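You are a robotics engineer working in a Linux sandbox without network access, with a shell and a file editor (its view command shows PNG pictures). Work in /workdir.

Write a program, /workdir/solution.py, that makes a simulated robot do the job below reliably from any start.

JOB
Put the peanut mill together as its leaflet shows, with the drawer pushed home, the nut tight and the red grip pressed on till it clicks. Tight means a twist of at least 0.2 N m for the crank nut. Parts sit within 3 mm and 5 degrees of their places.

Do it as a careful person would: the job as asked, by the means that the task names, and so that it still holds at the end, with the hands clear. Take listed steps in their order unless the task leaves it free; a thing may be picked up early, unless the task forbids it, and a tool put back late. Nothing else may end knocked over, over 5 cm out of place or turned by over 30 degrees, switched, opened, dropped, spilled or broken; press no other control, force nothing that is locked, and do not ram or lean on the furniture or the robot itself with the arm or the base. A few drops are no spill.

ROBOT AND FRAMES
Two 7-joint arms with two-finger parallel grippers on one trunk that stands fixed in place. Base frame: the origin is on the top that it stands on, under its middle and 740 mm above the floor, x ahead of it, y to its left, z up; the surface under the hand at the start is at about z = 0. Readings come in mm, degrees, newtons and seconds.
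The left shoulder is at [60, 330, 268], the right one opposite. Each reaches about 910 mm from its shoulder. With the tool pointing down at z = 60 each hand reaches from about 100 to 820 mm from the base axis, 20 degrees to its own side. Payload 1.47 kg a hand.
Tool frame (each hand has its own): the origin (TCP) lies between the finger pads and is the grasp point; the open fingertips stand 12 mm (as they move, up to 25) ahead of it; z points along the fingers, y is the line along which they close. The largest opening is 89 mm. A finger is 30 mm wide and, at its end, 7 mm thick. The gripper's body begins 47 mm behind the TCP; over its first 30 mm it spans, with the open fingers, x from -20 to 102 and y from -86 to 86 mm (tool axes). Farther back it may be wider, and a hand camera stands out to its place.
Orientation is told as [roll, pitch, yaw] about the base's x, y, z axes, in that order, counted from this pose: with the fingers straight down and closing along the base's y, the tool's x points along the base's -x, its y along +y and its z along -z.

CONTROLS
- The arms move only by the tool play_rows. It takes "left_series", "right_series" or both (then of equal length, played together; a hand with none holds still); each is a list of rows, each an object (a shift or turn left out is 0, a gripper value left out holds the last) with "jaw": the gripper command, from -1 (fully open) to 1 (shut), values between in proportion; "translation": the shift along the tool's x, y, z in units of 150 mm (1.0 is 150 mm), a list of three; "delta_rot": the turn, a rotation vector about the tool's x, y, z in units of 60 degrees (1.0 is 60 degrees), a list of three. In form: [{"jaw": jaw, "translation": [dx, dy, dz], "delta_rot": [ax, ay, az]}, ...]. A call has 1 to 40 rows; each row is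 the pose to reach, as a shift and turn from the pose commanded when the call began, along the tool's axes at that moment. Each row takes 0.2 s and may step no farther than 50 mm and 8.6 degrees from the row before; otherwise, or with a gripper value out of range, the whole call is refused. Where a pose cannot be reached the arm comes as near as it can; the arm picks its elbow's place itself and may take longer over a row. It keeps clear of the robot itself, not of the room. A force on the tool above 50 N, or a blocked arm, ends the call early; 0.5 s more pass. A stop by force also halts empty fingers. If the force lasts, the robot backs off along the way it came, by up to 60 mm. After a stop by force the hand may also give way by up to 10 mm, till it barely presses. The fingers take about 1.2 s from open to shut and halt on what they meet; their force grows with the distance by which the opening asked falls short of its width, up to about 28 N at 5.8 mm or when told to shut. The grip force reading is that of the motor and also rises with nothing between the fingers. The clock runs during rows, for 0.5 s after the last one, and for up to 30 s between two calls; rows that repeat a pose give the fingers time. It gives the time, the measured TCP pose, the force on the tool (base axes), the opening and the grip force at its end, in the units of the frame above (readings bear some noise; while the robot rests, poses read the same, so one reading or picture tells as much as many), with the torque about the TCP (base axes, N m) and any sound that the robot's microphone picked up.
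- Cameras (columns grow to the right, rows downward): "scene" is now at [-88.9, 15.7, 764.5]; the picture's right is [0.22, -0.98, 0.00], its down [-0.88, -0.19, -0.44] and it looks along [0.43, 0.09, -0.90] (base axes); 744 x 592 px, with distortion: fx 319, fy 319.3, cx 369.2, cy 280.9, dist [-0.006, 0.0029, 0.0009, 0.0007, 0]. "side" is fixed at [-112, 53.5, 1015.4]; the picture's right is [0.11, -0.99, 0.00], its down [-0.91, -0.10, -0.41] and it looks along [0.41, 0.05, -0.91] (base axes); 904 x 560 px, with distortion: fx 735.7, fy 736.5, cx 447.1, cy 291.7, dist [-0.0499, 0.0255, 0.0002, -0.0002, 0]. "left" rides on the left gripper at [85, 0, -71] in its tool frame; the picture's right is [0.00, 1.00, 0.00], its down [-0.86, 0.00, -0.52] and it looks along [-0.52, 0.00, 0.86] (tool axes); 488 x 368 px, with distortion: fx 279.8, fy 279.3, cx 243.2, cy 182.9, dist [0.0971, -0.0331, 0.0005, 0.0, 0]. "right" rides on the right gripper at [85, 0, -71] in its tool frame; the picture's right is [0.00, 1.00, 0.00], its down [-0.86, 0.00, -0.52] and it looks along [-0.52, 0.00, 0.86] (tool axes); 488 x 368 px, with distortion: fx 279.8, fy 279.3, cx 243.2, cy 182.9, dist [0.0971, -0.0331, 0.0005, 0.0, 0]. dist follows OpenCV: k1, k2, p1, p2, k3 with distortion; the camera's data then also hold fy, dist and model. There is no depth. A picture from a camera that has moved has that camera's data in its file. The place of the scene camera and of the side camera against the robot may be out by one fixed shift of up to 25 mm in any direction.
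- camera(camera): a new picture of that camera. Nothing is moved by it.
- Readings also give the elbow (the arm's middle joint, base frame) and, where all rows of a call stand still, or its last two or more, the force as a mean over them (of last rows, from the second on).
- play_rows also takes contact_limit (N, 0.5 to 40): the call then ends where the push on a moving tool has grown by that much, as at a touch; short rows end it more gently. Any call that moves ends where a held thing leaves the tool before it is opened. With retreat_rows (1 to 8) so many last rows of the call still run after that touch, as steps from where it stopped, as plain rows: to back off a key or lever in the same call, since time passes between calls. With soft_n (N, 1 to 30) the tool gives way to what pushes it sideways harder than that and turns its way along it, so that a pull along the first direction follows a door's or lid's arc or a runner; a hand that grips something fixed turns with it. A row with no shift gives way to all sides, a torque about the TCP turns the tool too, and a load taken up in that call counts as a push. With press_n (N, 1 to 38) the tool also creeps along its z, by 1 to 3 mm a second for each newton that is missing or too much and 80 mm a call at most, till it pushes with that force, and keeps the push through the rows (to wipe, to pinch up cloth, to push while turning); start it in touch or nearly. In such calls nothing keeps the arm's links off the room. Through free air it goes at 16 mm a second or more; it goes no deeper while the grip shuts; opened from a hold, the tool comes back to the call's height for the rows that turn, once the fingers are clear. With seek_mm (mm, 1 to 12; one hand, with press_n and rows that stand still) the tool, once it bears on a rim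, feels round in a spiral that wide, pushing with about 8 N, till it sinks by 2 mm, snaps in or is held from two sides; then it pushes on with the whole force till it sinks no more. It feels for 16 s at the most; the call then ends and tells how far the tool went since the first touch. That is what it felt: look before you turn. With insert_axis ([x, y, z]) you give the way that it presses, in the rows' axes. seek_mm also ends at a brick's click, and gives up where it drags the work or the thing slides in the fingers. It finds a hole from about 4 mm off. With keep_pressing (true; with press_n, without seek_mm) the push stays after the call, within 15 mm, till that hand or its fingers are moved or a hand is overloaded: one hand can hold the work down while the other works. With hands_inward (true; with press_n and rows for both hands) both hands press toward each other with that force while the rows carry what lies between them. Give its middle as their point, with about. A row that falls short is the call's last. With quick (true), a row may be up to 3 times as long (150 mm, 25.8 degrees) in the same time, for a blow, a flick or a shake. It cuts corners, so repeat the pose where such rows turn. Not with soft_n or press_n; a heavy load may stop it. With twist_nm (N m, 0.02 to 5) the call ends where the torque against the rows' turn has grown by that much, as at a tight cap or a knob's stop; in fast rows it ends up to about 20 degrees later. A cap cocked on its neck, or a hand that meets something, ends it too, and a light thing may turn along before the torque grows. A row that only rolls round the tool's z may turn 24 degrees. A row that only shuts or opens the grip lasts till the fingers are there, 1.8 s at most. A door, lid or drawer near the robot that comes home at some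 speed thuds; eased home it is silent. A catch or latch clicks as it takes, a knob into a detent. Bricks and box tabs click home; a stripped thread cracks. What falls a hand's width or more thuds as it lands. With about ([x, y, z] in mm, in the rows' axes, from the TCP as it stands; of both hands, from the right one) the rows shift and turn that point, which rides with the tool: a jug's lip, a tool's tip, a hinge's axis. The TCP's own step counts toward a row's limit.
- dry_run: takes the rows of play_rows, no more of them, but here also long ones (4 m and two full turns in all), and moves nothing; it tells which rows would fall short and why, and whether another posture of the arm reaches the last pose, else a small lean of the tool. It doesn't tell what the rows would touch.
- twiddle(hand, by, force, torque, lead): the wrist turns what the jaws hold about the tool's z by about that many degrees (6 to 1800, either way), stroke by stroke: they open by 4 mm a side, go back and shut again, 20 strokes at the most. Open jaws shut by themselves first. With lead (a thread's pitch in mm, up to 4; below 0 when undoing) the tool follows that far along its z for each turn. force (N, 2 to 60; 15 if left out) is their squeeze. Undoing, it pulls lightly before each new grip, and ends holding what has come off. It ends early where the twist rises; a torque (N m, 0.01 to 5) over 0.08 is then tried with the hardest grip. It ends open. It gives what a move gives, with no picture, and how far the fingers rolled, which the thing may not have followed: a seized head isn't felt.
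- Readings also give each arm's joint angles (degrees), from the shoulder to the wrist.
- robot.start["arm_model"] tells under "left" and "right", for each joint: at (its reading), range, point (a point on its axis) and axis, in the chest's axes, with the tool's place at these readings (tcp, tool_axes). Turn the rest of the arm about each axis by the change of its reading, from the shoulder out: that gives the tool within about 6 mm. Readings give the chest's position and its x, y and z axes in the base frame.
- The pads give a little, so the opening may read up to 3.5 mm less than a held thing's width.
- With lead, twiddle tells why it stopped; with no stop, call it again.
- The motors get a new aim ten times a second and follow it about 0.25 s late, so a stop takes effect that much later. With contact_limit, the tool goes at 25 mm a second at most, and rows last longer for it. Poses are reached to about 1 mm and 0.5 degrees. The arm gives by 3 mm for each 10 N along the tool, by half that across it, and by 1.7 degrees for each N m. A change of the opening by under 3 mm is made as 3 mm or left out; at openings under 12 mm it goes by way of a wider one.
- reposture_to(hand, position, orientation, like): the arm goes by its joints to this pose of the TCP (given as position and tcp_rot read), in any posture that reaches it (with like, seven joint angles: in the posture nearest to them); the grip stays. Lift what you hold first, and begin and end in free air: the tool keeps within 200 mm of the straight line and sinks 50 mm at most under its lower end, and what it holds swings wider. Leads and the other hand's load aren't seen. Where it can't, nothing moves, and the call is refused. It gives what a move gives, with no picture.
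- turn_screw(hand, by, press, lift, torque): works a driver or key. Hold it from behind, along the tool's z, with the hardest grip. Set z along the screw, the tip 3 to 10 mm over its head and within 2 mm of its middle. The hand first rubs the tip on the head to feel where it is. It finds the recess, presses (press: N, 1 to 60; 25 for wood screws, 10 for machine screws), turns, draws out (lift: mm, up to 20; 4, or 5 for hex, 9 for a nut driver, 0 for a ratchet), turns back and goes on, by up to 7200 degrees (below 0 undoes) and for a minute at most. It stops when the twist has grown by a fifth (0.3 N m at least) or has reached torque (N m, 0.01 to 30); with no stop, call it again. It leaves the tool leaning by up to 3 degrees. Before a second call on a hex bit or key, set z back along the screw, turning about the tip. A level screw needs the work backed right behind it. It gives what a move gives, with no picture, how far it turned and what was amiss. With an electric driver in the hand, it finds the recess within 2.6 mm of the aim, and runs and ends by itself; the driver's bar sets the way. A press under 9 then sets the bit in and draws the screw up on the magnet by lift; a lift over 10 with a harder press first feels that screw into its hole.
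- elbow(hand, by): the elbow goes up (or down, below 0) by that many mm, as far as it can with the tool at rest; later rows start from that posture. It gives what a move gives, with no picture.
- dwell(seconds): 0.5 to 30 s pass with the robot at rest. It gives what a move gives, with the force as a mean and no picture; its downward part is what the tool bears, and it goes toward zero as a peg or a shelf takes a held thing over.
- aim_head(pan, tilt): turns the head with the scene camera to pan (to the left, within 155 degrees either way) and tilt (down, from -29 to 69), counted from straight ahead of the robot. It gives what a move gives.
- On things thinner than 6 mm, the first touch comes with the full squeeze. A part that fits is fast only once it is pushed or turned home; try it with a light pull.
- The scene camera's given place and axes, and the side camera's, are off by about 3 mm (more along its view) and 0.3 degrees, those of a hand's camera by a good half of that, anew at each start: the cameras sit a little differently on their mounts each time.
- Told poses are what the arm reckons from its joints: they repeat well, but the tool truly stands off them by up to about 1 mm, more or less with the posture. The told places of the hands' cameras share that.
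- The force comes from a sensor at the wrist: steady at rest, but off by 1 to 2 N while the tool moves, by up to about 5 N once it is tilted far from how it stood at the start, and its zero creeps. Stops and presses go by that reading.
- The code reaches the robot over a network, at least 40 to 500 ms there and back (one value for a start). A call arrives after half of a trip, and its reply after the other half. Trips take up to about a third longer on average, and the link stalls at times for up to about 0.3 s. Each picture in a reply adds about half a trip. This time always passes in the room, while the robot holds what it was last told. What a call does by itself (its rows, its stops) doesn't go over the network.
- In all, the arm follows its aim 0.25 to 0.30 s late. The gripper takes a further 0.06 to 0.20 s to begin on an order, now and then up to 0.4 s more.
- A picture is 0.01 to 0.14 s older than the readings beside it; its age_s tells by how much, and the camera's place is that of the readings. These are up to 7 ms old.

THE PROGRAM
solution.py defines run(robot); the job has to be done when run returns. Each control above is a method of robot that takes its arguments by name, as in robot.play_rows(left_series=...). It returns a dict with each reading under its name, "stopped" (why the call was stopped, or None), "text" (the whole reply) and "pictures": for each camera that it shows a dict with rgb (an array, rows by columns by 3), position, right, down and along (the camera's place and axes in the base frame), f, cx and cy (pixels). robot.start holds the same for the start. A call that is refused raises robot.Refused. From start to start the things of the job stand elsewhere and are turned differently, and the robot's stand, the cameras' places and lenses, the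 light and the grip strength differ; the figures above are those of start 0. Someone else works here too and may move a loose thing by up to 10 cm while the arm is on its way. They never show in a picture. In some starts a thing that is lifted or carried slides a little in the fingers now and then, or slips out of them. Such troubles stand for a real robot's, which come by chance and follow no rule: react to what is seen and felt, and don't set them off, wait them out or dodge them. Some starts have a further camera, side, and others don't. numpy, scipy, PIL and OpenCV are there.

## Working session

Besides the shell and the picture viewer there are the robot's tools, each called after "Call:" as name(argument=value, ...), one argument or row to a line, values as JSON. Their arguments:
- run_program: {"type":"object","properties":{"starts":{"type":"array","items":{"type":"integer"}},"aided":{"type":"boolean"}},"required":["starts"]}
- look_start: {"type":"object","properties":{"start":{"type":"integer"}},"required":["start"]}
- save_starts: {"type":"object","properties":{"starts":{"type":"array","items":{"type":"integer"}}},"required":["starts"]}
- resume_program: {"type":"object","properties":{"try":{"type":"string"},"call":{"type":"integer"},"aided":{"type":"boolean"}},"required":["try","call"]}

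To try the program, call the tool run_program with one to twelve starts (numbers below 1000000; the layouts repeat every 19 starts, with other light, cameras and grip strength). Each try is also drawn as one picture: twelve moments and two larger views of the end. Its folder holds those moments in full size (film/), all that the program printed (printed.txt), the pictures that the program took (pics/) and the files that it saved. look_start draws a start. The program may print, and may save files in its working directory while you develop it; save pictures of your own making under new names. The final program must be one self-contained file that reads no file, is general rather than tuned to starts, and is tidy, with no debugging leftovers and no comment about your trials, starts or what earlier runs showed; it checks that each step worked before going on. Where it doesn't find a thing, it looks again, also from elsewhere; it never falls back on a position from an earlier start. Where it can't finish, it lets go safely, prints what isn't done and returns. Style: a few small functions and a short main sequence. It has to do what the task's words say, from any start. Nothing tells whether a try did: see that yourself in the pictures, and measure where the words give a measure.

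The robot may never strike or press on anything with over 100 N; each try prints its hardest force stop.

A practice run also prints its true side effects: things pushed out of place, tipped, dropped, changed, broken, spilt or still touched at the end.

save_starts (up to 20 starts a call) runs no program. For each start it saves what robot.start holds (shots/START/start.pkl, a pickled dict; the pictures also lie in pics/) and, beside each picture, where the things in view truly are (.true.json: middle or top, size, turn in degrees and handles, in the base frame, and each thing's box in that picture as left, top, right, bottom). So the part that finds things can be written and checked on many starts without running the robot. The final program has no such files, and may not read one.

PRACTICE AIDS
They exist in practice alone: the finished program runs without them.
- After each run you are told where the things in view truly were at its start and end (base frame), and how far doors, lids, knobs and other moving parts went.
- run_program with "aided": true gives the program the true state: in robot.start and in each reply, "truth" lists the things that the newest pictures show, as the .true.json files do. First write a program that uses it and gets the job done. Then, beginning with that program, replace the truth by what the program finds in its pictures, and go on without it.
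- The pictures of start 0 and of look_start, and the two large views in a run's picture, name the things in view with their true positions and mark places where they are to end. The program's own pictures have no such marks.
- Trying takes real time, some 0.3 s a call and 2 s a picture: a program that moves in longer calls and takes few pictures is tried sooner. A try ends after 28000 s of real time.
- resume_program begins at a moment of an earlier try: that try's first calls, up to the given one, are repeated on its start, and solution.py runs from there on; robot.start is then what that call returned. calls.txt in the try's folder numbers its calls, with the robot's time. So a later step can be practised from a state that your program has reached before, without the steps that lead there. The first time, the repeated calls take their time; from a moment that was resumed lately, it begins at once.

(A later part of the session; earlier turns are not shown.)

```bash
cd /workdir; ls; ls src dev; wc -l src/*.py; cat dev/build.sh; cat src/a_geo.py src/b_parts.py
```

```text
dev
pics
runs
shots
solution.py
src
start0
v
dev:
base.py
build.sh
cell0.py
dbg.py
dims.py
f2.py
f3.py
f4.py
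f5.py
fing.py
fingE.pkl
fingE2.pkl
fit1.pkl
geo.py
kin.py
lib0.py
mock.py
mont.py
p.sh
show.py
t1.py
t10.py
t11.py
t2.py
t3.py
t4.py
t5.py
t6.py
t7.py
t8.py
t9.py
truth.py
vis.py
x1.py
x2.py
x_self.py
x_survey.py

src:
a_geo.py
b_parts.py
c_vis.py
d_arm.py
e_cell.py
f_find.py
g_plan.py
h_steps.py
i_crank.py
j_main.py
  196 src/a_geo.py
   47 src/b_parts.py
  150 src/c_vis.py
  263 src/d_arm.py
   64 src/e_cell.py
  139 src/f_find.py
  186 src/g_plan.py
  147 src/h_steps.py
  221 src/i_crank.py
   18 src/j_main.py
 1431 total
#!/bin/bash
# usage: build.sh extra files...
cd /workdir; cat src/*.py "$@" > solution.py
"""Assembles the peanut mill: drawer, ring, spindle, hopper, guide, crank, nut, grip.

Lengths are in mm, angles in degrees, poses are 4x4 matrices. Parts are found by fitting
the edges of their shapes to the hand cameras' pictures.
"""
import contextlib
import functools
import itertools

import cv2
import numpy as np
from scipy.sparse.csgraph import dijkstra
from scipy.spatial.transform import Rotation

# ---------------------------------------------------------------- geometry

EYE = np.eye(4)
UP = np.array([0.0, 0.0, 1.0])
DOWN = np.diag([-1.0, 1.0, -1.0, 1.0])
inv = np.linalg.inv


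class Trouble(Exception):
    """A step did not go as planned."""


class Moved(Trouble):
    """A thing is no longer where it was seen."""


def norm(v):
    return np.linalg.norm(v, axis=-1)


def unit(v):
    return v / (norm(v)[..., None] + 1e-12)


def shift(x=0.0, y=0.0, z=0.0):
    T = np.eye(4)
    T[:3, 3] = x, y, z
    return T


def turn(x=0.0, y=0.0, z=0.0):
    """The turn by a rotation vector."""
    T = np.eye(4)
    T[:3, :3] = cv2.Rodrigues(np.radians([x, y, z]))[0]
    return T


def apply(T, points):
    return np.asarray(points) @ T[:3, :3].T + T[:3, 3]


def about(point, T):
    """The move T, made about the point."""
    return shift(*point) @ T @ shift(*-np.array(point))


def turn_of(T):
    return Rotation.from_matrix(T[..., :3, :3]).as_rotvec(degrees=True)


def tilt_of(T):
    return np.degrees(np.arccos(np.clip(T[2, 2], -1, 1)))


def heading(v):
    return np.degrees(np.arctan2(v[1], v[0]))


def wrap(angle, period=360):
    return (angle + period / 2) % period - period / 2


def flat(x, y, z, yaw=0.0):
    return shift(x, y, z) @ turn(z=yaw)


class Box:
    def __init__(self, x, y, z, at=EYE):
        self.lo, self.hi = np.array([x, y, z], float).T
        self.at, self.back = at, inv(at)
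        points, ways = [], []
        for k in range(3):
            n = max(1, int((self.hi[k] - self.lo[k]) / 2.5))
            along = self.lo[k] + (np.arange(n) + 0.5) / n * (self.hi[k] - self.lo[k])
            for corner in itertools.product(*[r for j, r in enumerate((x, y, z)) if j != k]):
                points.append(np.insert(np.tile(np.array(corner, float), (n, 1)), k, along, 1))
                ways.append(np.tile(EYE[k, :3], (n, 1)))
        self.points, self.ways = np.vstack(points), np.vstack(ways)

    def gap(self, points):
        q = np.abs(points - (self.lo + self.hi) / 2) - (self.hi - self.lo) / 2
        return norm(np.maximum(q, 0)) + np.minimum(q.max(-1), 0)

    def edges(self, eye):
        return self.points, self.ways


class Lathe:
    """A solid of revolution about z; the profile (r, z) runs counter-clockwise."""

    def __init__(self, *profile, at=EYE):
        self.profile = np.array(profile, float)
        self.at, self.back = at, inv(at)
        points, ways = [], []
        for r, z in self.profile[self.profile[:, 0] > 0]:
            a = np.linspace(0, 2 * np.pi, max(16, int(2.5 * r)), endpoint=False)
            points.append(np.c_[r * np.cos(a), r * np.sin(a), 0 * a + z])
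            ways.append(np.c_[-np.sin(a), np.cos(a), 0 * a])
        self.points, self.ways = np.vstack(points), np.vstack(ways)
        self.lo = np.array([0, self.profile[:, 1].min() - 30])
        solid = np.zeros(np.ceil((self.profile.max(0) + 30 - self.lo) * 8).astype(int)[::-1], np.uint8)
        cv2.fillPoly(solid, [np.round((self.profile - self.lo) * 8).astype(np.int32)], 1)
        outside, inside = (cv2.distanceTransform(m, cv2.DIST_L2, 5) for m in (1 - solid, solid))
        self.table = (outside - inside) / 8

    def gap(self, points):
        q = (np.stack([np.hypot(points[..., 0], points[..., 1]), points[..., 2]], -1) - self.lo) * 8
        k = np.clip(q, 0, np.array(self.table.shape[::-1]) - 1)
        cell = np.round(k).astype(int)
        return self.table[cell[..., 1], cell[..., 0]] + norm(q - k) / 8

    def edges(self, eye):
        """The rims, and the outline of each outer face as seen from the eye."""
        points, ways = [self.points], [self.ways]
        far, towards = np.hypot(*eye[:2]) + 1e-9, np.arctan2(eye[1], eye[0])
        for a, b in zip(self.profile, np.roll(self.profile, -1, 0)):
            dr, dz = b - a
            cos = (a[0] + dr / dz * (eye[2] - a[1])) / far if dz > 0.5 else 1
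            if abs(cos) < 1:
                n = max(1, int(norm(b - a) / 2))
                line = a + (b - a) * (np.arange(n)[:, None] + 0.5) / n
                for t in towards + np.arccos(cos), towards - np.arccos(cos):
                    plane = np.array([[np.cos(t), np.sin(t), 0], [0, 0, 1]])
                    points.append(line @ plane)
                    ways.append(np.tile(unit(b - a) @ plane, (n, 1)))
        return np.vstack(points), np.vstack(ways)


class Lines:
    """Bare edges, each given by its two ends."""
    at = back = EYE

    def __init__(self, ends):
        lines = [np.linspace(a, b, 3 + int(norm(b - a) / 1.5)) for a, b in np.array(ends)]
        self.points, self.ways = np.vstack(lines), np.vstack([unit(np.gradient(line, axis=0)) for line in lines])

    def gap(self, points):
        return np.ones(points.shape[:-1])

    def edges(self, eye):
        return self.points, self.ways


def tube(inner, outer, z0, z1, at=EYE):
    return Lathe((inner, z0), (outer, z0), (outer, z1), (inner, z1), at=at)


class Shape:
    SIGHT = np.cumsum(np.minimum(1.0 + 0.2 * np.arange(55), 2.8))

    def __init__(self, *solids):
        self.solids, self.seen = solids, {}
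        for box in (s for s in solids if isinstance(s, Box)):
            corners = 0.5 * np.array(list(itertools.product((-1, 1), repeat=3))) * (1 - box.ways[:, None])
            sharp = (self.gap(apply(box.at, box.points[:, None] + corners)) < 0).sum(1) % 4 > 0
            box.points, box.ways = box.points[sharp], box.ways[sharp]
        points = np.vstack([apply(s.at, s.points) for s in solids])
        self.middle = (points.min(0) + points.max(0)) / 2
        self.radius = norm(points - self.middle).max()
        self.hull = points[np.unique(np.round(points / 9), axis=0, return_index=True)[1]]
        self.points = points

    def gap(self, points):
        return np.min([s.gap(apply(s.back, points)) for s in self.solids], 0)

    def hides(self, points, eye, depth=0.3):
        return (self.gap(points[:, None] + unit(eye - points)[:, None] * self.SIGHT[:, None]) < -depth).any(1)

    def edges(self, eye, every=1):
        """Points on the edges that the eye sees, and the edges' directions there."""
        found = [(s, *s.edges(apply(s.back, eye))) for s in self.solids]
        points = np.vstack([apply(s.at, p) for s, p, _ in found])[::every]
        ways = np.vstack([w @ s.at[:3, :3].T for s, _, w in found])[::every]
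        seen = ~self.hides(points, eye)
        return points[seen], ways[seen]

    def sketch(self, eye):
        """A few of the edges, as seen from about the eye's direction."""
        key = tuple(np.round(6 * unit(eye - self.middle)))
        if key not in self.seen:
            self.seen[key] = self.edges(self.middle + 50 * np.array(key), 1 + len(self.points) // 110)
        return self.seen[key]


# ---------------------------------------------------------------- the parts (z up when assembled)

SHAPES = {
    "body": Shape(Box((-70, 70), (-70, 70), (0, 11.3)), Box((-50, -29.2), (-50, 50), (11.3, 56)),
                  Box((29.2, 50), (-50, 50), (11.3, 56)), Box((-50, 50), (42, 50), (11.3, 56)),
                  Box((-50, 50), (-50, 50), (56, 66)), tube(26.7, 36, 66, 76), tube(0, 18.1, 65, 66),
                  tube(4.8, 8.8, 65, 66.4)),
    "hopper": Shape(Lathe((26.8, 0), (30.8, 0), (30.8, 12.8), (50, 46.6), (50, 56), (47.3, 56), (47.3, 46.8), (26.8, 12.8))),
    "guide": Shape(Lathe((50.8, 0), (54.6, 0), (54.6, 10.5), (43.7, 10.5), (43.7, 7), (50.8, 7)), tube(7.6, 11.6, 7, 20.7),
                   *[Box((-3.7, 3.7), (11, 44), (7, 10.5), turn(z=a)) for a in (0, 120, 240)]),
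    "drawer": Shape(Box((-27.5, -24.5), (-31, 58), (0, 39.7)), Box((24.5, 27.5), (-31, 58), (0, 39.7)),
                    Box((-27.5, 27.5), (55, 58), (0, 39.7)), Box((-27.5, 27.5), (-31, 58), (0, 3)),
                    Box((-35, 35), (-38, -31), (0, 43)),
                    Lathe((0, 38), (3.9, 38), (3.9, 49.3), (8.8, 49.3), (8.8, 56.5), (0, 56.5), at=shift(z=22) @ turn(90))),
    "ring": Shape(tube(18.9, 26, 0, 22)),
    "stand": Shape(tube(4.8, 18, 0, 11)),
    "crank": Shape(tube(4.6, 11.1, 0, 12.4), Box((9, 78.5), (-7.1, 7.1), (0, 8.4)), tube(0, 3.6, 8.4, 24, shift(69.5))),
    "spindle": Shape(Lathe((0, 0), (4, 0), (4, 9.5), (16, 9.5), (7.5, 34), (6, 34), (6, 90.7), (4.7, 90.7), (4.7, 101),
                           (2.6, 101), (2.6, 113), (0, 113))),
    "grip": Shape(Lathe((3.8, 0), (10.6, 0), (10.6, 16.7), (13.9, 23.3), (13.9, 30.2), (7.7, 36), (0, 36), (0, 16), (3.8, 16))),
    "nut": Shape(Lathe((3.8, 0), (9, 0), (9, 4), (13.7, 4), (13.7, 14.2), (3.8, 14.2))),
    "board": Shape(Box((-170, 170), (-380, 380), (0, 12))),
}
BOARD_TOP = 12
ROUND = ("hopper", "ring", "stand", "spindle", "grip", "nut")
SYMMETRY = {"body": 90, "guide": 120, **dict.fromkeys(ROUND, 1)}
# The ways in which each thing can rest: turns from upright.
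STANCES = {
    "body": [EYE], "stand": [EYE],
    "hopper": [EYE, turn(y=180), turn(y=68)],
    "guide": [EYE, turn(y=167)],
    "drawer": [EYE, turn(y=90), turn(y=-90), turn(y=180), turn(x=-90)],
    "ring": [EYE, turn(y=90)],
    "crank": [EYE, turn(x=90), turn(x=-90), turn(y=-9) @ turn(x=180)],
    "spindle": [EYE, turn(y=97)],
    "grip": [turn(y=82), EYE, turn(y=180)],
    "nut": [EYE, turn(y=180), turn(y=90)],
}


def resting(name, stance):
    """The pose of a thing that rests on z = 0 with its middle over the origin."""
    shape = SHAPES[name]
    x, y, _ = apply(stance, shape.middle)
    return shift(-x, -y, -apply(stance, shape.points)[:, 2].min()) @ stance
```

```bash
cd /workdir; cat src/c_vis.py src/d_arm.py
```

```text
# ---------------------------------------------------------------- seeing

COMPASS = np.array([f(np.radians(np.arange(0, 180, 15))) for f in (np.cos, np.sin)])


class View:
    """A picture, its camera and its colour gradients."""

    def __init__(self, picture, lens=EYE):
        self.rgb = picture["rgb"]
        self.told = shift(*picture["position"])
        self.told[:3, :3] = Rotation.from_matrix(np.array([picture[k] for k in ("right", "down", "along")]).T).as_matrix()
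        self.T = self.told @ lens
        self.f = np.array([picture["f"], picture.get("fy", picture["f"])])
        self.centre, self.dist = np.array([picture["cx"], picture["cy"]]), picture.get("dist", np.zeros(5))
        self.size = np.array(self.rgb.shape[1::-1])
        image = self.rgb.astype(np.float32)
        sharp, level = cv2.GaussianBlur(image, (0, 0), 0.7), cv2.GaussianBlur(image, (0, 0), 5) + 25
        self.slopes = [cv2.Scharr(sharp, -1, *d, scale=1 / 32) / level for d in ((1, 0), (0, 1))]
        self.shade = np.full(image.shape[:2], 1e4, np.float32)

    def project(self, points):
        local = (points - self.T[:3, 3]) @ self.T[:3, :3]
        x, y = (local[..., k] / np.maximum(local[..., 2], 1) for k in (0, 1))
        k1, k2, p1, p2, k3 = self.dist
        r2 = np.minimum(x * x + y * y, 2.2)
        g = 1 + r2 * (k1 + r2 * (k2 + r2 * k3))
        return np.stack([x * g + 2 * p1 * x * y + p2 * (r2 + 2 * x * x),
                         y * g + 2 * p2 * x * y + p1 * (r2 + 2 * y * y)], -1) * self.f + self.centre

    def depth(self, points):
        return (points - self.T[:3, 3]) @ self.T[:3, 2]

    def block(self, balls):
        """Notes where balls (x, y, z, radius) are in the way."""
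        balls = balls[self.depth(balls[:, :3]) > balls[:, 3] + 10]
        balls = balls[np.argsort(-self.depth(balls[:, :3]))]
        for pixel, depth, radius in zip(self.project(balls[:, :3]), self.depth(balls[:, :3]), balls[:, 3]):
            cv2.circle(self.shade, [int(c) for c in pixel.round()], int(self.f[0] * radius / depth * 1.15 + 2), depth, -1)

    def shows(self, points):
        pixels, depth = self.project(points), self.depth(points)
        u, v = np.moveaxis(np.clip(pixels, 0, self.size - 1).astype(int), -1, 0)
        return ((pixels > 3) & (pixels < self.size - 4)).all(-1) & (depth > 20) & (depth < self.shade[v, u])

    def outline(self, points, ways):
        """Pixels of edge points, their normals in the picture and the edge's length there per mm."""
        pixels = self.project(points)
        along = self.project(points + ways) - pixels
        return pixels, unit(along)[:, ::-1] * (1, -1), norm(along)

    def crossings(self, pixels, normals, reach):
        """The edges met along each normal: their distances and weights."""
        t = np.arange(-reach, reach + 0.1, 0.5)
        at = (pixels[:, None] + normals[:, None] * t[:, None]).astype(np.float32)
        gx, gy = (cv2.remap(g, at, None, cv2.INTER_CUBIC) for g in self.slopes)
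        nx, ny = normals.T[..., None, None]
        across, along = norm(gx * nx + gy * ny), norm(gy * nx - gx * ny)[:, 1:-1]
        a, b, c = across[:, :-2], across[:, 1:-1], across[:, 2:]
        peak = (b > a) & (b >= c)
        weight = peak * b * b / (b * b + 0.05 ** 2) * np.exp(-(2 * along / (b + 1e-6)) ** 2)
        return t[1:-1] + peak * 0.25 * (a - c) / np.minimum(a - 2 * b + c, -1e-9), weight

    def edge_maps(self, spread, known):
        """For 8 directions, how clearly an edge passes near each pixel; and which pixels are still unexplained."""
        gx, gy = self.slopes
        a, b = (gx * gx - gy * gy).sum(-1), 2 * (gx * gy).sum(-1)
        energy, angle = np.hypot(a, b), np.degrees(np.arctan2(b, a)) / 2
        disc = cv2.getStructuringElement(cv2.MORPH_ELLIPSE, (2 * spread + 1,) * 2)
        strength = energy / (energy + 0.035 ** 2)
        maps = np.array([cv2.dilate(strength * np.exp(-(wrap(angle - 22.5 * k, 180) / 22) ** 2), disc) for k in range(8)])
        usable = (self.shade > 5e3).astype(np.uint8)
        for shape, T in known:
            if (self.depth(apply(T, shape.hull)) > 20).all():
                cv2.fillConvexPoly(usable, cv2.convexHull(self.project(apply(T, shape.points)).astype(np.int32)), 0)
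        usable[[0, -1]] = usable[:, [0, -1]] = 0
        usable = cv2.erode(usable, disc)
        return ((maps - 0.6 * maps.mean(0)) * usable).astype(np.float32), usable


def fit(shape, T, views, doubt=(3, 3, 3, 5, 5, 5), blur=3.0, axes=EYE, others=()):
    """Fits a shape's edges to the views, from the pose T on.

    doubt tells how far off T may be along and about the axes, blur how far off its edges may look (mm).
    Returns the pose, the share of its edges that were found, and how many mm of edge were in view.
    """
    frame = shift(*apply(T, shape.middle)) @ turn(*turn_of(axes))
    start, stiffness, x = T, 1 / np.array(doubt, float) ** 2, np.zeros(6)
    for k, sigma in enumerate(np.geomspace(blur, 0.3, 8)):
        if k in (0, 4):
            sights = [(v, *visible_edges(shape, T, v, others)) for v in views]
            sights = [s for s in sights if len(s[1]) > 3]
        H, g, found, count = np.diag(stiffness), -stiffness * x, 0, 0
        for view, points, ways in sights:
            points = apply(T, points)
            pixels, normals, length = view.outline(points, ways @ T[:3, :3].T)
            scale = view.f[0] / view.depth(points).mean()
            wide = max(0.7, sigma * scale)
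            t, weight = view.crossings(pixels, normals, int(2.5 * wide) + 2)
            weight *= np.exp(-0.5 * (t / wide) ** 2)
            miss, weight = (weight * t).sum(1) / (weight.sum(1) + 1e-9), weight.sum(1)
            size = np.minimum(length, 2)
            weight = size * weight / (weight + 0.3)
            pull = np.stack([((view.project(points + a) - pixels) * normals).sum(1) for a in frame[:3, :3].T], 1)
            J = np.c_[pull, np.radians(np.cross(apply(inv(frame), points) - x[:3], pull))]
            H, g = H + J.T @ (J * weight[:, None]) / 4, g + J.T @ (weight * miss) / 4
            across = (normals @ COMPASS) ** 2
            found, count = found + (weight @ across / (size @ across + 1e-9)).min() * size.sum(), count + size.sum()
        x += np.linalg.solve(H, g)
        T = frame @ shift(*x[:3]) @ turn(*x[3:]) @ inv(frame) @ start
    return T, found / (count + 1e-9), count


def visible_edges(shape, T, view, others):
    if not view.shows(apply(T, shape.hull)).any():
        return (), ()
    eye = view.T[:3, 3]
    points, ways = shape.edges(apply(inv(T), eye))
    seen = view.shows(apply(T, points))
    for other, at in others:
        if norm(apply(at, other.middle) - apply(T, shape.middle)) < other.radius + shape.radius + 60:
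            seen[seen] = ~other.hides(apply(inv(at) @ T, points[seen]), apply(inv(at), eye), 0)
    return points[seen], ways[seen]


def sweep(shape, rest, yaws, tiles, grid, views, maps):
    """Scores the shape, resting as given, at each yaw and at each grid point of each tile."""
    scores = np.zeros((len(tiles), len(yaws), len(grid)))
    for i, tile in enumerate(tiles):
        poses = [flat(*tile, yaw) @ rest for yaw in yaws]
        total, count, full = np.zeros((3, len(yaws), len(grid)))
        for view, (strength, usable) in zip(views, maps):
            if (np.abs(view.project(apply(poses[0], shape.hull)) - view.size / 2) > view.size / 2).any(1).all():
                continue
            drawn = [(T, *shape.sketch(apply(inv(T), view.T[:3, 3]))) for T in poses]
            points, ways = np.vstack([apply(T, p) for T, p, _ in drawn]), np.vstack([w @ T[:3, :3].T for T, _, w in drawn])
            pixels, normals, _ = view.outline(points, ways)
            slide = np.stack([view.project(points + a) - pixels for a in EYE[:2, :3]], 2).astype(np.float32)
            at = pixels.astype(np.float32)[..., None] + slide @ grid.T + 0.5
            u, v = (np.clip(at[:, k], 0, view.size[k] - 1).astype(np.int32) for k in (0, 1))
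            cell = v * view.size[0] + u
            kind = np.round(heading(normals.T) / 22.5).astype(np.int32) % 8 * usable.size
            starts = np.cumsum([0] + [len(p) for _, p, _ in drawn[:-1]])
            total += np.add.reduceat(strength.take(cell + kind[:, None]), starts)
            count += np.add.reduceat(usable.take(cell), starts, dtype=np.int32)
            full = np.maximum(full, len(points) / len(yaws))
        scores[i] = total / (count + 0.7 * full + 1)
    return scores


# ---------------------------------------------------------------- arms

CAMERA = np.array([85.0, 0.0, -71.0])
CAMERA_LOOKS = np.array([-0.516, 0.0, 0.857])
WIDEST = 88.8
PALM = np.array([(0, y, -73, 27) for y in (-27, 0, 27)] + [(0, y, -108, 35) for y in (-20, 20)]
                + [(x, y, -56, 10) for x in (-15, 15) for y in (-42, -20, 0, 20, 42)]
                + [(0, 0, -145, 44), (-42, 0, -96, 22), (89, 0, -79, 21), (60, 0, -100, 11)], float)
FINGER = np.array([(-6, 14, -47, 10), (6, 14, -47, 10), (0, 26, -59, 10), (0, 34, -70, 10), (0, 33, -84, 10)]
                  + [(x, 7.5, -z, 7) for z in (15, 25, 35) for x in (-3, 3)]
                  + [(x, 3.5, -z, 3.5) for z in (3.3, 10, 17, 24, 31, 38) for x in (-11.8, -6, 0, 6, 11.8)], float)
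ROUGH_HAND = np.r_[:len(PALM) + 7, len(PALM) + len(FINGER) + np.arange(7)]
# Balls round the arm's links: link, place from the shoulder with all joints at zero, radius.
LINKS = np.array([(0, 0, 0, z, 62) for z in (-230, -160, -90)] + [(1, 0, y, 0, 55) for y in (-35, 35)]
                 + [(1, 0, 0, z, 62) for z in (70, 140)] + [(2, 15, 0, 220, 60)]
                 + [(3, 52, y, 293, 52) for y in (-35, 35)] + [(3, -15, 0, z, 55) for z in (340, 400, 460)]
                 + [(4, -25, 0, z, 58) for z in (520, 580)] + [(4, -25, y, 635, 45) for y in (-35, 35)]
                 + [(5, -100, 0, z, 42) for z in (635, 685)], float)
POST = np.array([(0, 0, 40, 62), (5, 0, 110, 62)] + [(-50 - z / 9, 0, z, 48) for z in range(150, 850, 60)], float)


# The outline of the open fingers, as the hand's camera sees it.
FINGERS = Shape(Lines([np.array(ends) * (1, side, 1) for side in (1, -1) for ends in (
    ((-11, 44.4, 10.3), (10, 44.4, 10.3)), ((-14.6, 44.4, -13), (-14.55, 44.4, 7.5)),
    ((13.7, 47.5, 11.55), (13.7, 49.8, 11.55)), ((13.7, 52.8, -1), (13.7, 52.8, 9.5)))]))


def fingertip(width):
    """How far the fingertips stand ahead of the TCP at this opening."""
    return np.sqrt(55 ** 2 - (width / 2 - 8.9) ** 2) - 30


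def hand_balls(tools, width, load=None):
    """Balls (x, y, z, radius) that fill the gripper and its load, for each tool pose."""
    finger = FINGER + (0, width / 2, fingertip(width), 0)
    balls = np.vstack([PALM, finger, finger * (1, -1, 1, 1)])
    if load:
        points = apply(load[1], SHAPES[load[0]].hull)
        balls = np.vstack([balls, np.c_[points, np.ones(len(points))]])
    placed = np.c_[balls[:, :3], np.ones(len(balls))] @ tools.transpose(0, 2, 1)
    placed[..., 3] = balls[:, 3]
    return placed


def ball_gap(a, b):
    return (norm(a[:, :, None, :3] - b[..., None, :, :3]) - a[:, :, None, 3] - b[..., None, :, 3]).min((1, 2))


class Arm:
    def __init__(self, cell, side):
        self.cell, self.side, self.held, self.helping = cell, side, None, False
        self.rest = np.array([-25.0 if side == "left" else -45.0, -20, 0, 145, 0, 55, 0])
        start = cell.robot.start
        model = start["arm_model"][side]
        self.read(start)
        self.zero, self.range = np.array(model["at"]), np.array(model["range"])
        self.point, self.axis = np.array(model["point"]) + start["chest position"], unit(np.array(model["axis"]))
        self.cross = np.array([np.cross(EYE[:3, :3], a) for a in self.axis])
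        self.tool = inv(self.frames(self.q)[0, 6]) @ self.T
        self.spin = np.sign(self.axis[6] @ self.T[:3, 2])
        self.link = LINKS[:, 0].astype(int)
        upright = inv(self.frames(np.zeros(7))[0, self.link])
        self.link_balls = (upright @ np.c_[LINKS[:, 1:4] + self.point[0], np.ones(len(LINKS))][..., None])
        self.lens, self.shunned, self.grip = EYE, [], 0

    def read(self, reply):
        self.T = shift(*reply[self.side + "_position"])
        self.T[:3, :3] = Rotation.from_euler("xyz", reply[self.side + "_tcp_rot"], degrees=True).as_matrix()
        self.T = self.T @ DOWN
        self.q, self.force = (np.array(reply[self.side + k], float) for k in ("_joint angles", "_wrist_force"))
        self.width = reply[self.side + "_gripper_width"]

    # Kinematics, for many postures at once.

    def frames(self, q):
        a = np.radians(np.atleast_2d(q) - self.zero)[..., None, None]
        G = np.tile(EYE, a.shape[:2] + (1, 1))
        G[..., :3, :3] += np.sin(a) * self.cross + (1 - np.cos(a)) * (self.cross @ self.cross)
        G[..., :3, 3] = self.point - (G[..., :3, :3] @ self.point[..., None])[..., 0]
        for j in range(1, 7):
            G[:, j] = G[:, j - 1] @ G[:, j]
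        return G

    def tool_at(self, q):
        return self.frames(q)[:, 6] @ self.tool

    def solve(self, goals, q, rounds=14):
        """Postures near q for the tool poses, and which of them reach their pose."""
        q, stiff = np.array(q, float), np.array([1, 1, 0.3, 1, 1, 1, 1])
        for _ in range(rounds):
            G = self.frames(q)
            T = G[:, 6] @ self.tool
            axis = (G[..., :3, :3] @ self.axis[..., None])[..., 0]
            point = (G[..., :3, :3] @ self.point[..., None])[..., 0] + G[..., :3, 3]
            J = np.concatenate([np.cross(axis, T[:, None, :3, 3] - point), 250 * axis], 2) * stiff[:, None]
            spin = turn_of(goals[:, :3, :3] @ T[:, :3, :3].transpose(0, 2, 1))
            miss = np.c_[goals[:, :3, 3] - T[:, :3, 3], 250 * np.radians(spin)]
            step = np.degrees(J @ np.linalg.solve(J.transpose(0, 2, 1) @ J + 60 * np.eye(6), miss[..., None]))[..., 0]
            q += stiff * step / np.maximum(1, np.abs(step).max(1, keepdims=True) / 30)
            q[:, :6] = np.clip(q[:, :6], self.range[:6, 0] + 3, self.range[:6, 1] - 3)
        return q, norm(miss) < 1

    def postures(self, goals, swivel=0):
        """Postures for the tool poses with the elbow up, or swung aside."""
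        out = goals[:, :2, 3] - 220 * goals[:, :2, 2] - self.point[0, :2]
        q = np.tile([0.0, 0, 0, 125, 0, 55, 0], (len(goals), 1))
        q[:, 0], q[:, 2] = heading(out.T) * np.sign(self.axis[0, 2]) - swivel, swivel
        q[:, 6] = self.spin * turn_of(inv(self.tool_at(q)) @ goals)[:, 2]
        q, reached = self.solve(goals, q, 24)
        q[:, 6] = wrap(q[:, 6])
        return q, reached & (np.abs(q[:, 6]) < 170)

    def balls(self, q, width, load=None):
        """Balls that fill the links, and balls that fill the hand and its load."""
        G = self.frames(q)
        links = (G[:, self.link] @ self.link_balls)[..., 0]
        links[..., 3] = LINKS[:, 4]
        return links, hand_balls(G[:, 6] @ self.tool, width, load)

    def gap(self, q, width=None, skip=(), load=None, mate_q=None):
        """The clearance of the arm, and of its load (name, pose in the tool's frame), from everything else."""
        links, hand = self.balls(q, self.width if width is None else width, load)
        gap = self.cell.gap(np.concatenate([links[:, 5:] + (0, 0, 0, 6), hand], 1), skip)
        moving = np.concatenate([links[:, 5:], hand[:, ROUGH_HAND]], 1)
        mate = self.cell.mate(self)
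        their_links, their_hand = mate.balls(mate.q if mate_q is None else mate_q, mate.width)
        theirs = np.concatenate([their_links, their_hand[:, ROUGH_HAND]], 1)
        return np.min([gap, ball_gap(moving[:, 2:], POST) - 6, ball_gap(moving[:, 8:], links[:, :7]) - 30,
                       ball_gap(moving, theirs[:, :8]) - 55, ball_gap(moving, theirs[:, 8:]) - 6], 0)

    def reach(self, tools, width, skip=(), ways=(), mate_q=None):
        """For each tool pose the best posture at the end of the last way, and how awkward it is (inf: out of reach).

        A way (move, back) leads from the pose by a move in the room, and back along the tool.
        """
        mate = self.cell.mate(self)
        mate_q = mate_q if mate_q is not None else mate.q if mate.helping else mate.rest
        tools, swivel = np.tile(tools, (3, 1, 1)), np.repeat([0, 50, -50], len(tools))
        q, cost, worst = np.zeros((len(tools), 7)), np.full(len(tools), np.inf), np.zeros(len(tools))
        k = np.flatnonzero(np.tile(self.cell.gap(hand_balls(tools[:len(tools) // 3], width), skip) > 1.5, 3))
        first = None
        for move, back in (EYE, 0), *ways:
            if not len(k):
                break
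            goals = move @ tools[k] @ shift(z=-back)
            q[k], reached = self.postures(goals, swivel[k]) if first is None else self.solve(goals, first[k])
            first = q.copy() if first is None else first
            gap = np.zeros(len(k))
            gap[reached] = self.gap(q[k[reached]], width, skip, None, mate_q)
            spare = np.minimum(q[k] - self.range[:, 0], self.range[:, 1] - q[k]).min(1)
            worst[k] = np.maximum(worst[k], 8 / np.clip(gap, 1, 15) + 12 / np.clip(spare, 1, 25))
            k = k[(gap > 1.5) & (spare > 2.9)]
        cost[k] = (worst + np.abs(swivel) / 40 + np.abs(q[:, 6]) / 200 + norm((q - self.q)[:, :6]) / 200)[k]
        for posture in self.shunned:
            cost += 20 * (np.abs(q - posture).max(1) < 20)
        best = cost.reshape(3, -1).argmin(0) * (len(tools) // 3) + np.arange(len(tools) // 3)
        return q[best], cost[best]

    def calibrate(self, picture):
        """Finds from the open fingers how far the camera sits from its told place."""
        view = View(picture)
        starts = [shift(*view.T[:3, :3] @ (x, y, z)) @ self.T for x in (-2, 2) for y in (-1.5, 1.5) for z in (-6, 0, 6)]
        seen = max((fit(FINGERS, T, [view], (4, 4, 6, 0.01, 0.01, 0.01), 2.5, view.T) for T in starts), key=lambda f: f[1])[0]
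        self.lens = shift(*(self.T - seen)[:3, 3] @ view.T[:3, :3])

    # Moves.

    def call(self, control, **arguments):
        reply = getattr(self.cell.robot, control)(**arguments)
        for arm in self.cell.arms:
            arm.read(reply)
        return reply

    def rows(self, goal, step=30, turning=8):
        move = inv(self.T) @ goal
        way, spin = move[:3, 3], turn_of(move)
        n = int(min(40, np.ceil(max(norm(way) / step, norm(spin) / turning, 1))))
        return [{"translation": list(way * k / n / 150), "delta_rot": list(spin * k / n / 60)} for k in range(1, n + 1)]

    def play(self, rows, **options):
        return self.call("play_rows", **{self.side + "_series": rows}, **options)

    def line(self, goal, step=30, turning=8, **options):
        return self.play(self.rows(goal, step, turning), **options)

    def jaws(self, width):
        return self.play([{"jaw": float(np.clip(1 - 2 * width / WIDEST, -1, 1))}])

    def free(self, a, b, margin):
        """Whether the straight way between two postures keeps the margin, as far as its ends do."""
        share = np.linspace(0, 1, 3 + int(np.abs((b - a) * (1, 1, 1, 1, 0.6, 0.6, 0.25)).max() / 1.2))[:, None]
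        q = a + (b - a) * share
        gap, place = self.gap(q, load=self.held), self.tool_at(q)[:, :3, 3]
        ends = [gap[k] - 2 + 0.08 * norm(place - place[k]) for k in (0, -1)]
        return (gap > np.minimum(margin, np.minimum(*ends))).all()

    def route(self, goal, margin, attempt):
        """The shortest free chain of postures to the goal."""
        ends = np.array([self.q, goal])
        rng, tools = np.random.default_rng(attempt), self.tool_at(ends)
        seeds = ends[0] + (ends[1] - ends[0]) * np.repeat([0, 0.33, 0.67, 1], 4)[:, None]
        lifted = self.tool_at(seeds)
        lifted[:, 2, 3] = np.minimum(tools[:, 2, 3].min() + np.tile([40, 80, 130, 190], 4), 270)
        vias, reached = self.solve(lifted, seeds)
        spread = seeds[rng.integers(16, size=40 * attempt)] + rng.normal(0, 18, (40 * attempt, 7))
        vias = np.vstack([vias[reached], np.clip(spread, self.range[:, 0] + 5, self.range[:, 1] - 5)])
        nodes = np.vstack([ends, vias[self.gap(vias, load=self.held) > margin] if len(vias) else vias])
        cost, checked = 25 + norm((nodes[:, None] - nodes) * (1, 1, 1, 1, 0.7, 0.7, 0.4)), set()
        for _ in range(80):
            length, before = dijkstra(cost, indices=0, return_predecessors=True)
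            if not np.isfinite(length[1]):
                break
            path = [1]
            while path[0]:
                path.insert(0, before[path[0]])
            for a, b in zip(path, path[1:]):
                if (a, b) not in checked and not self.free(nodes[a], nodes[b], margin):
                    cost[a, b] = cost[b, a] = 0
                    break
                checked.add((a, b))
            else:
                return nodes[path]
        return None

    def reposture(self, q):
        T = self.tool_at(q)[0] @ DOWN
        angles = Rotation.from_matrix(T[:3, :3]).as_euler("xyz", degrees=True)
        reply = self.call("reposture_to", hand=self.side, position=list(T[:3, 3]), orientation=list(angles), like=list(q))
        if reply["stopped"]:
            raise Trouble("the arm met something on its way")

    def travel(self, goal):
        """Goes to a posture round whatever is in the way."""
        for attempt in range(4):
            path = self.route(goal, 20 - 3 * attempt, attempt)
            if path is None:
                continue
            try:
                for a, b in zip(path, path[1:]):
                    n = int(np.ceil(np.abs((b - a) / (60, 60, 90, 60, 90, 80, 360)).max() + 1e-6))
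                    for k in range(1, n + 1):
                        self.reposture(a + (b - a) * k / n)
                return
            except self.cell.robot.Refused:
                continue
        self.shunned.append(goal)
        raise Trouble("the %s arm finds no way" % self.side)

    def park(self):
        if not self.helping and np.abs(self.rest - self.q)[:6].max() > 8:
            self.travel(np.r_[self.rest[:6], np.clip(self.q[6], -120, 120)])

    def go(self, posture):
        self.cell.mate(self).park()
        self.travel(posture)


def facing(target, distance, yaw, pitch, roll=0):
    """The tool pose from which the hand's camera has the target in the middle; at pitch 31 it looks straight down."""
    T = turn(z=yaw) @ turn(y=pitch) @ turn(x=roll) @ DOWN
    return shift(*(target - apply(T, CAMERA + CAMERA_LOOKS * distance))) @ T
```

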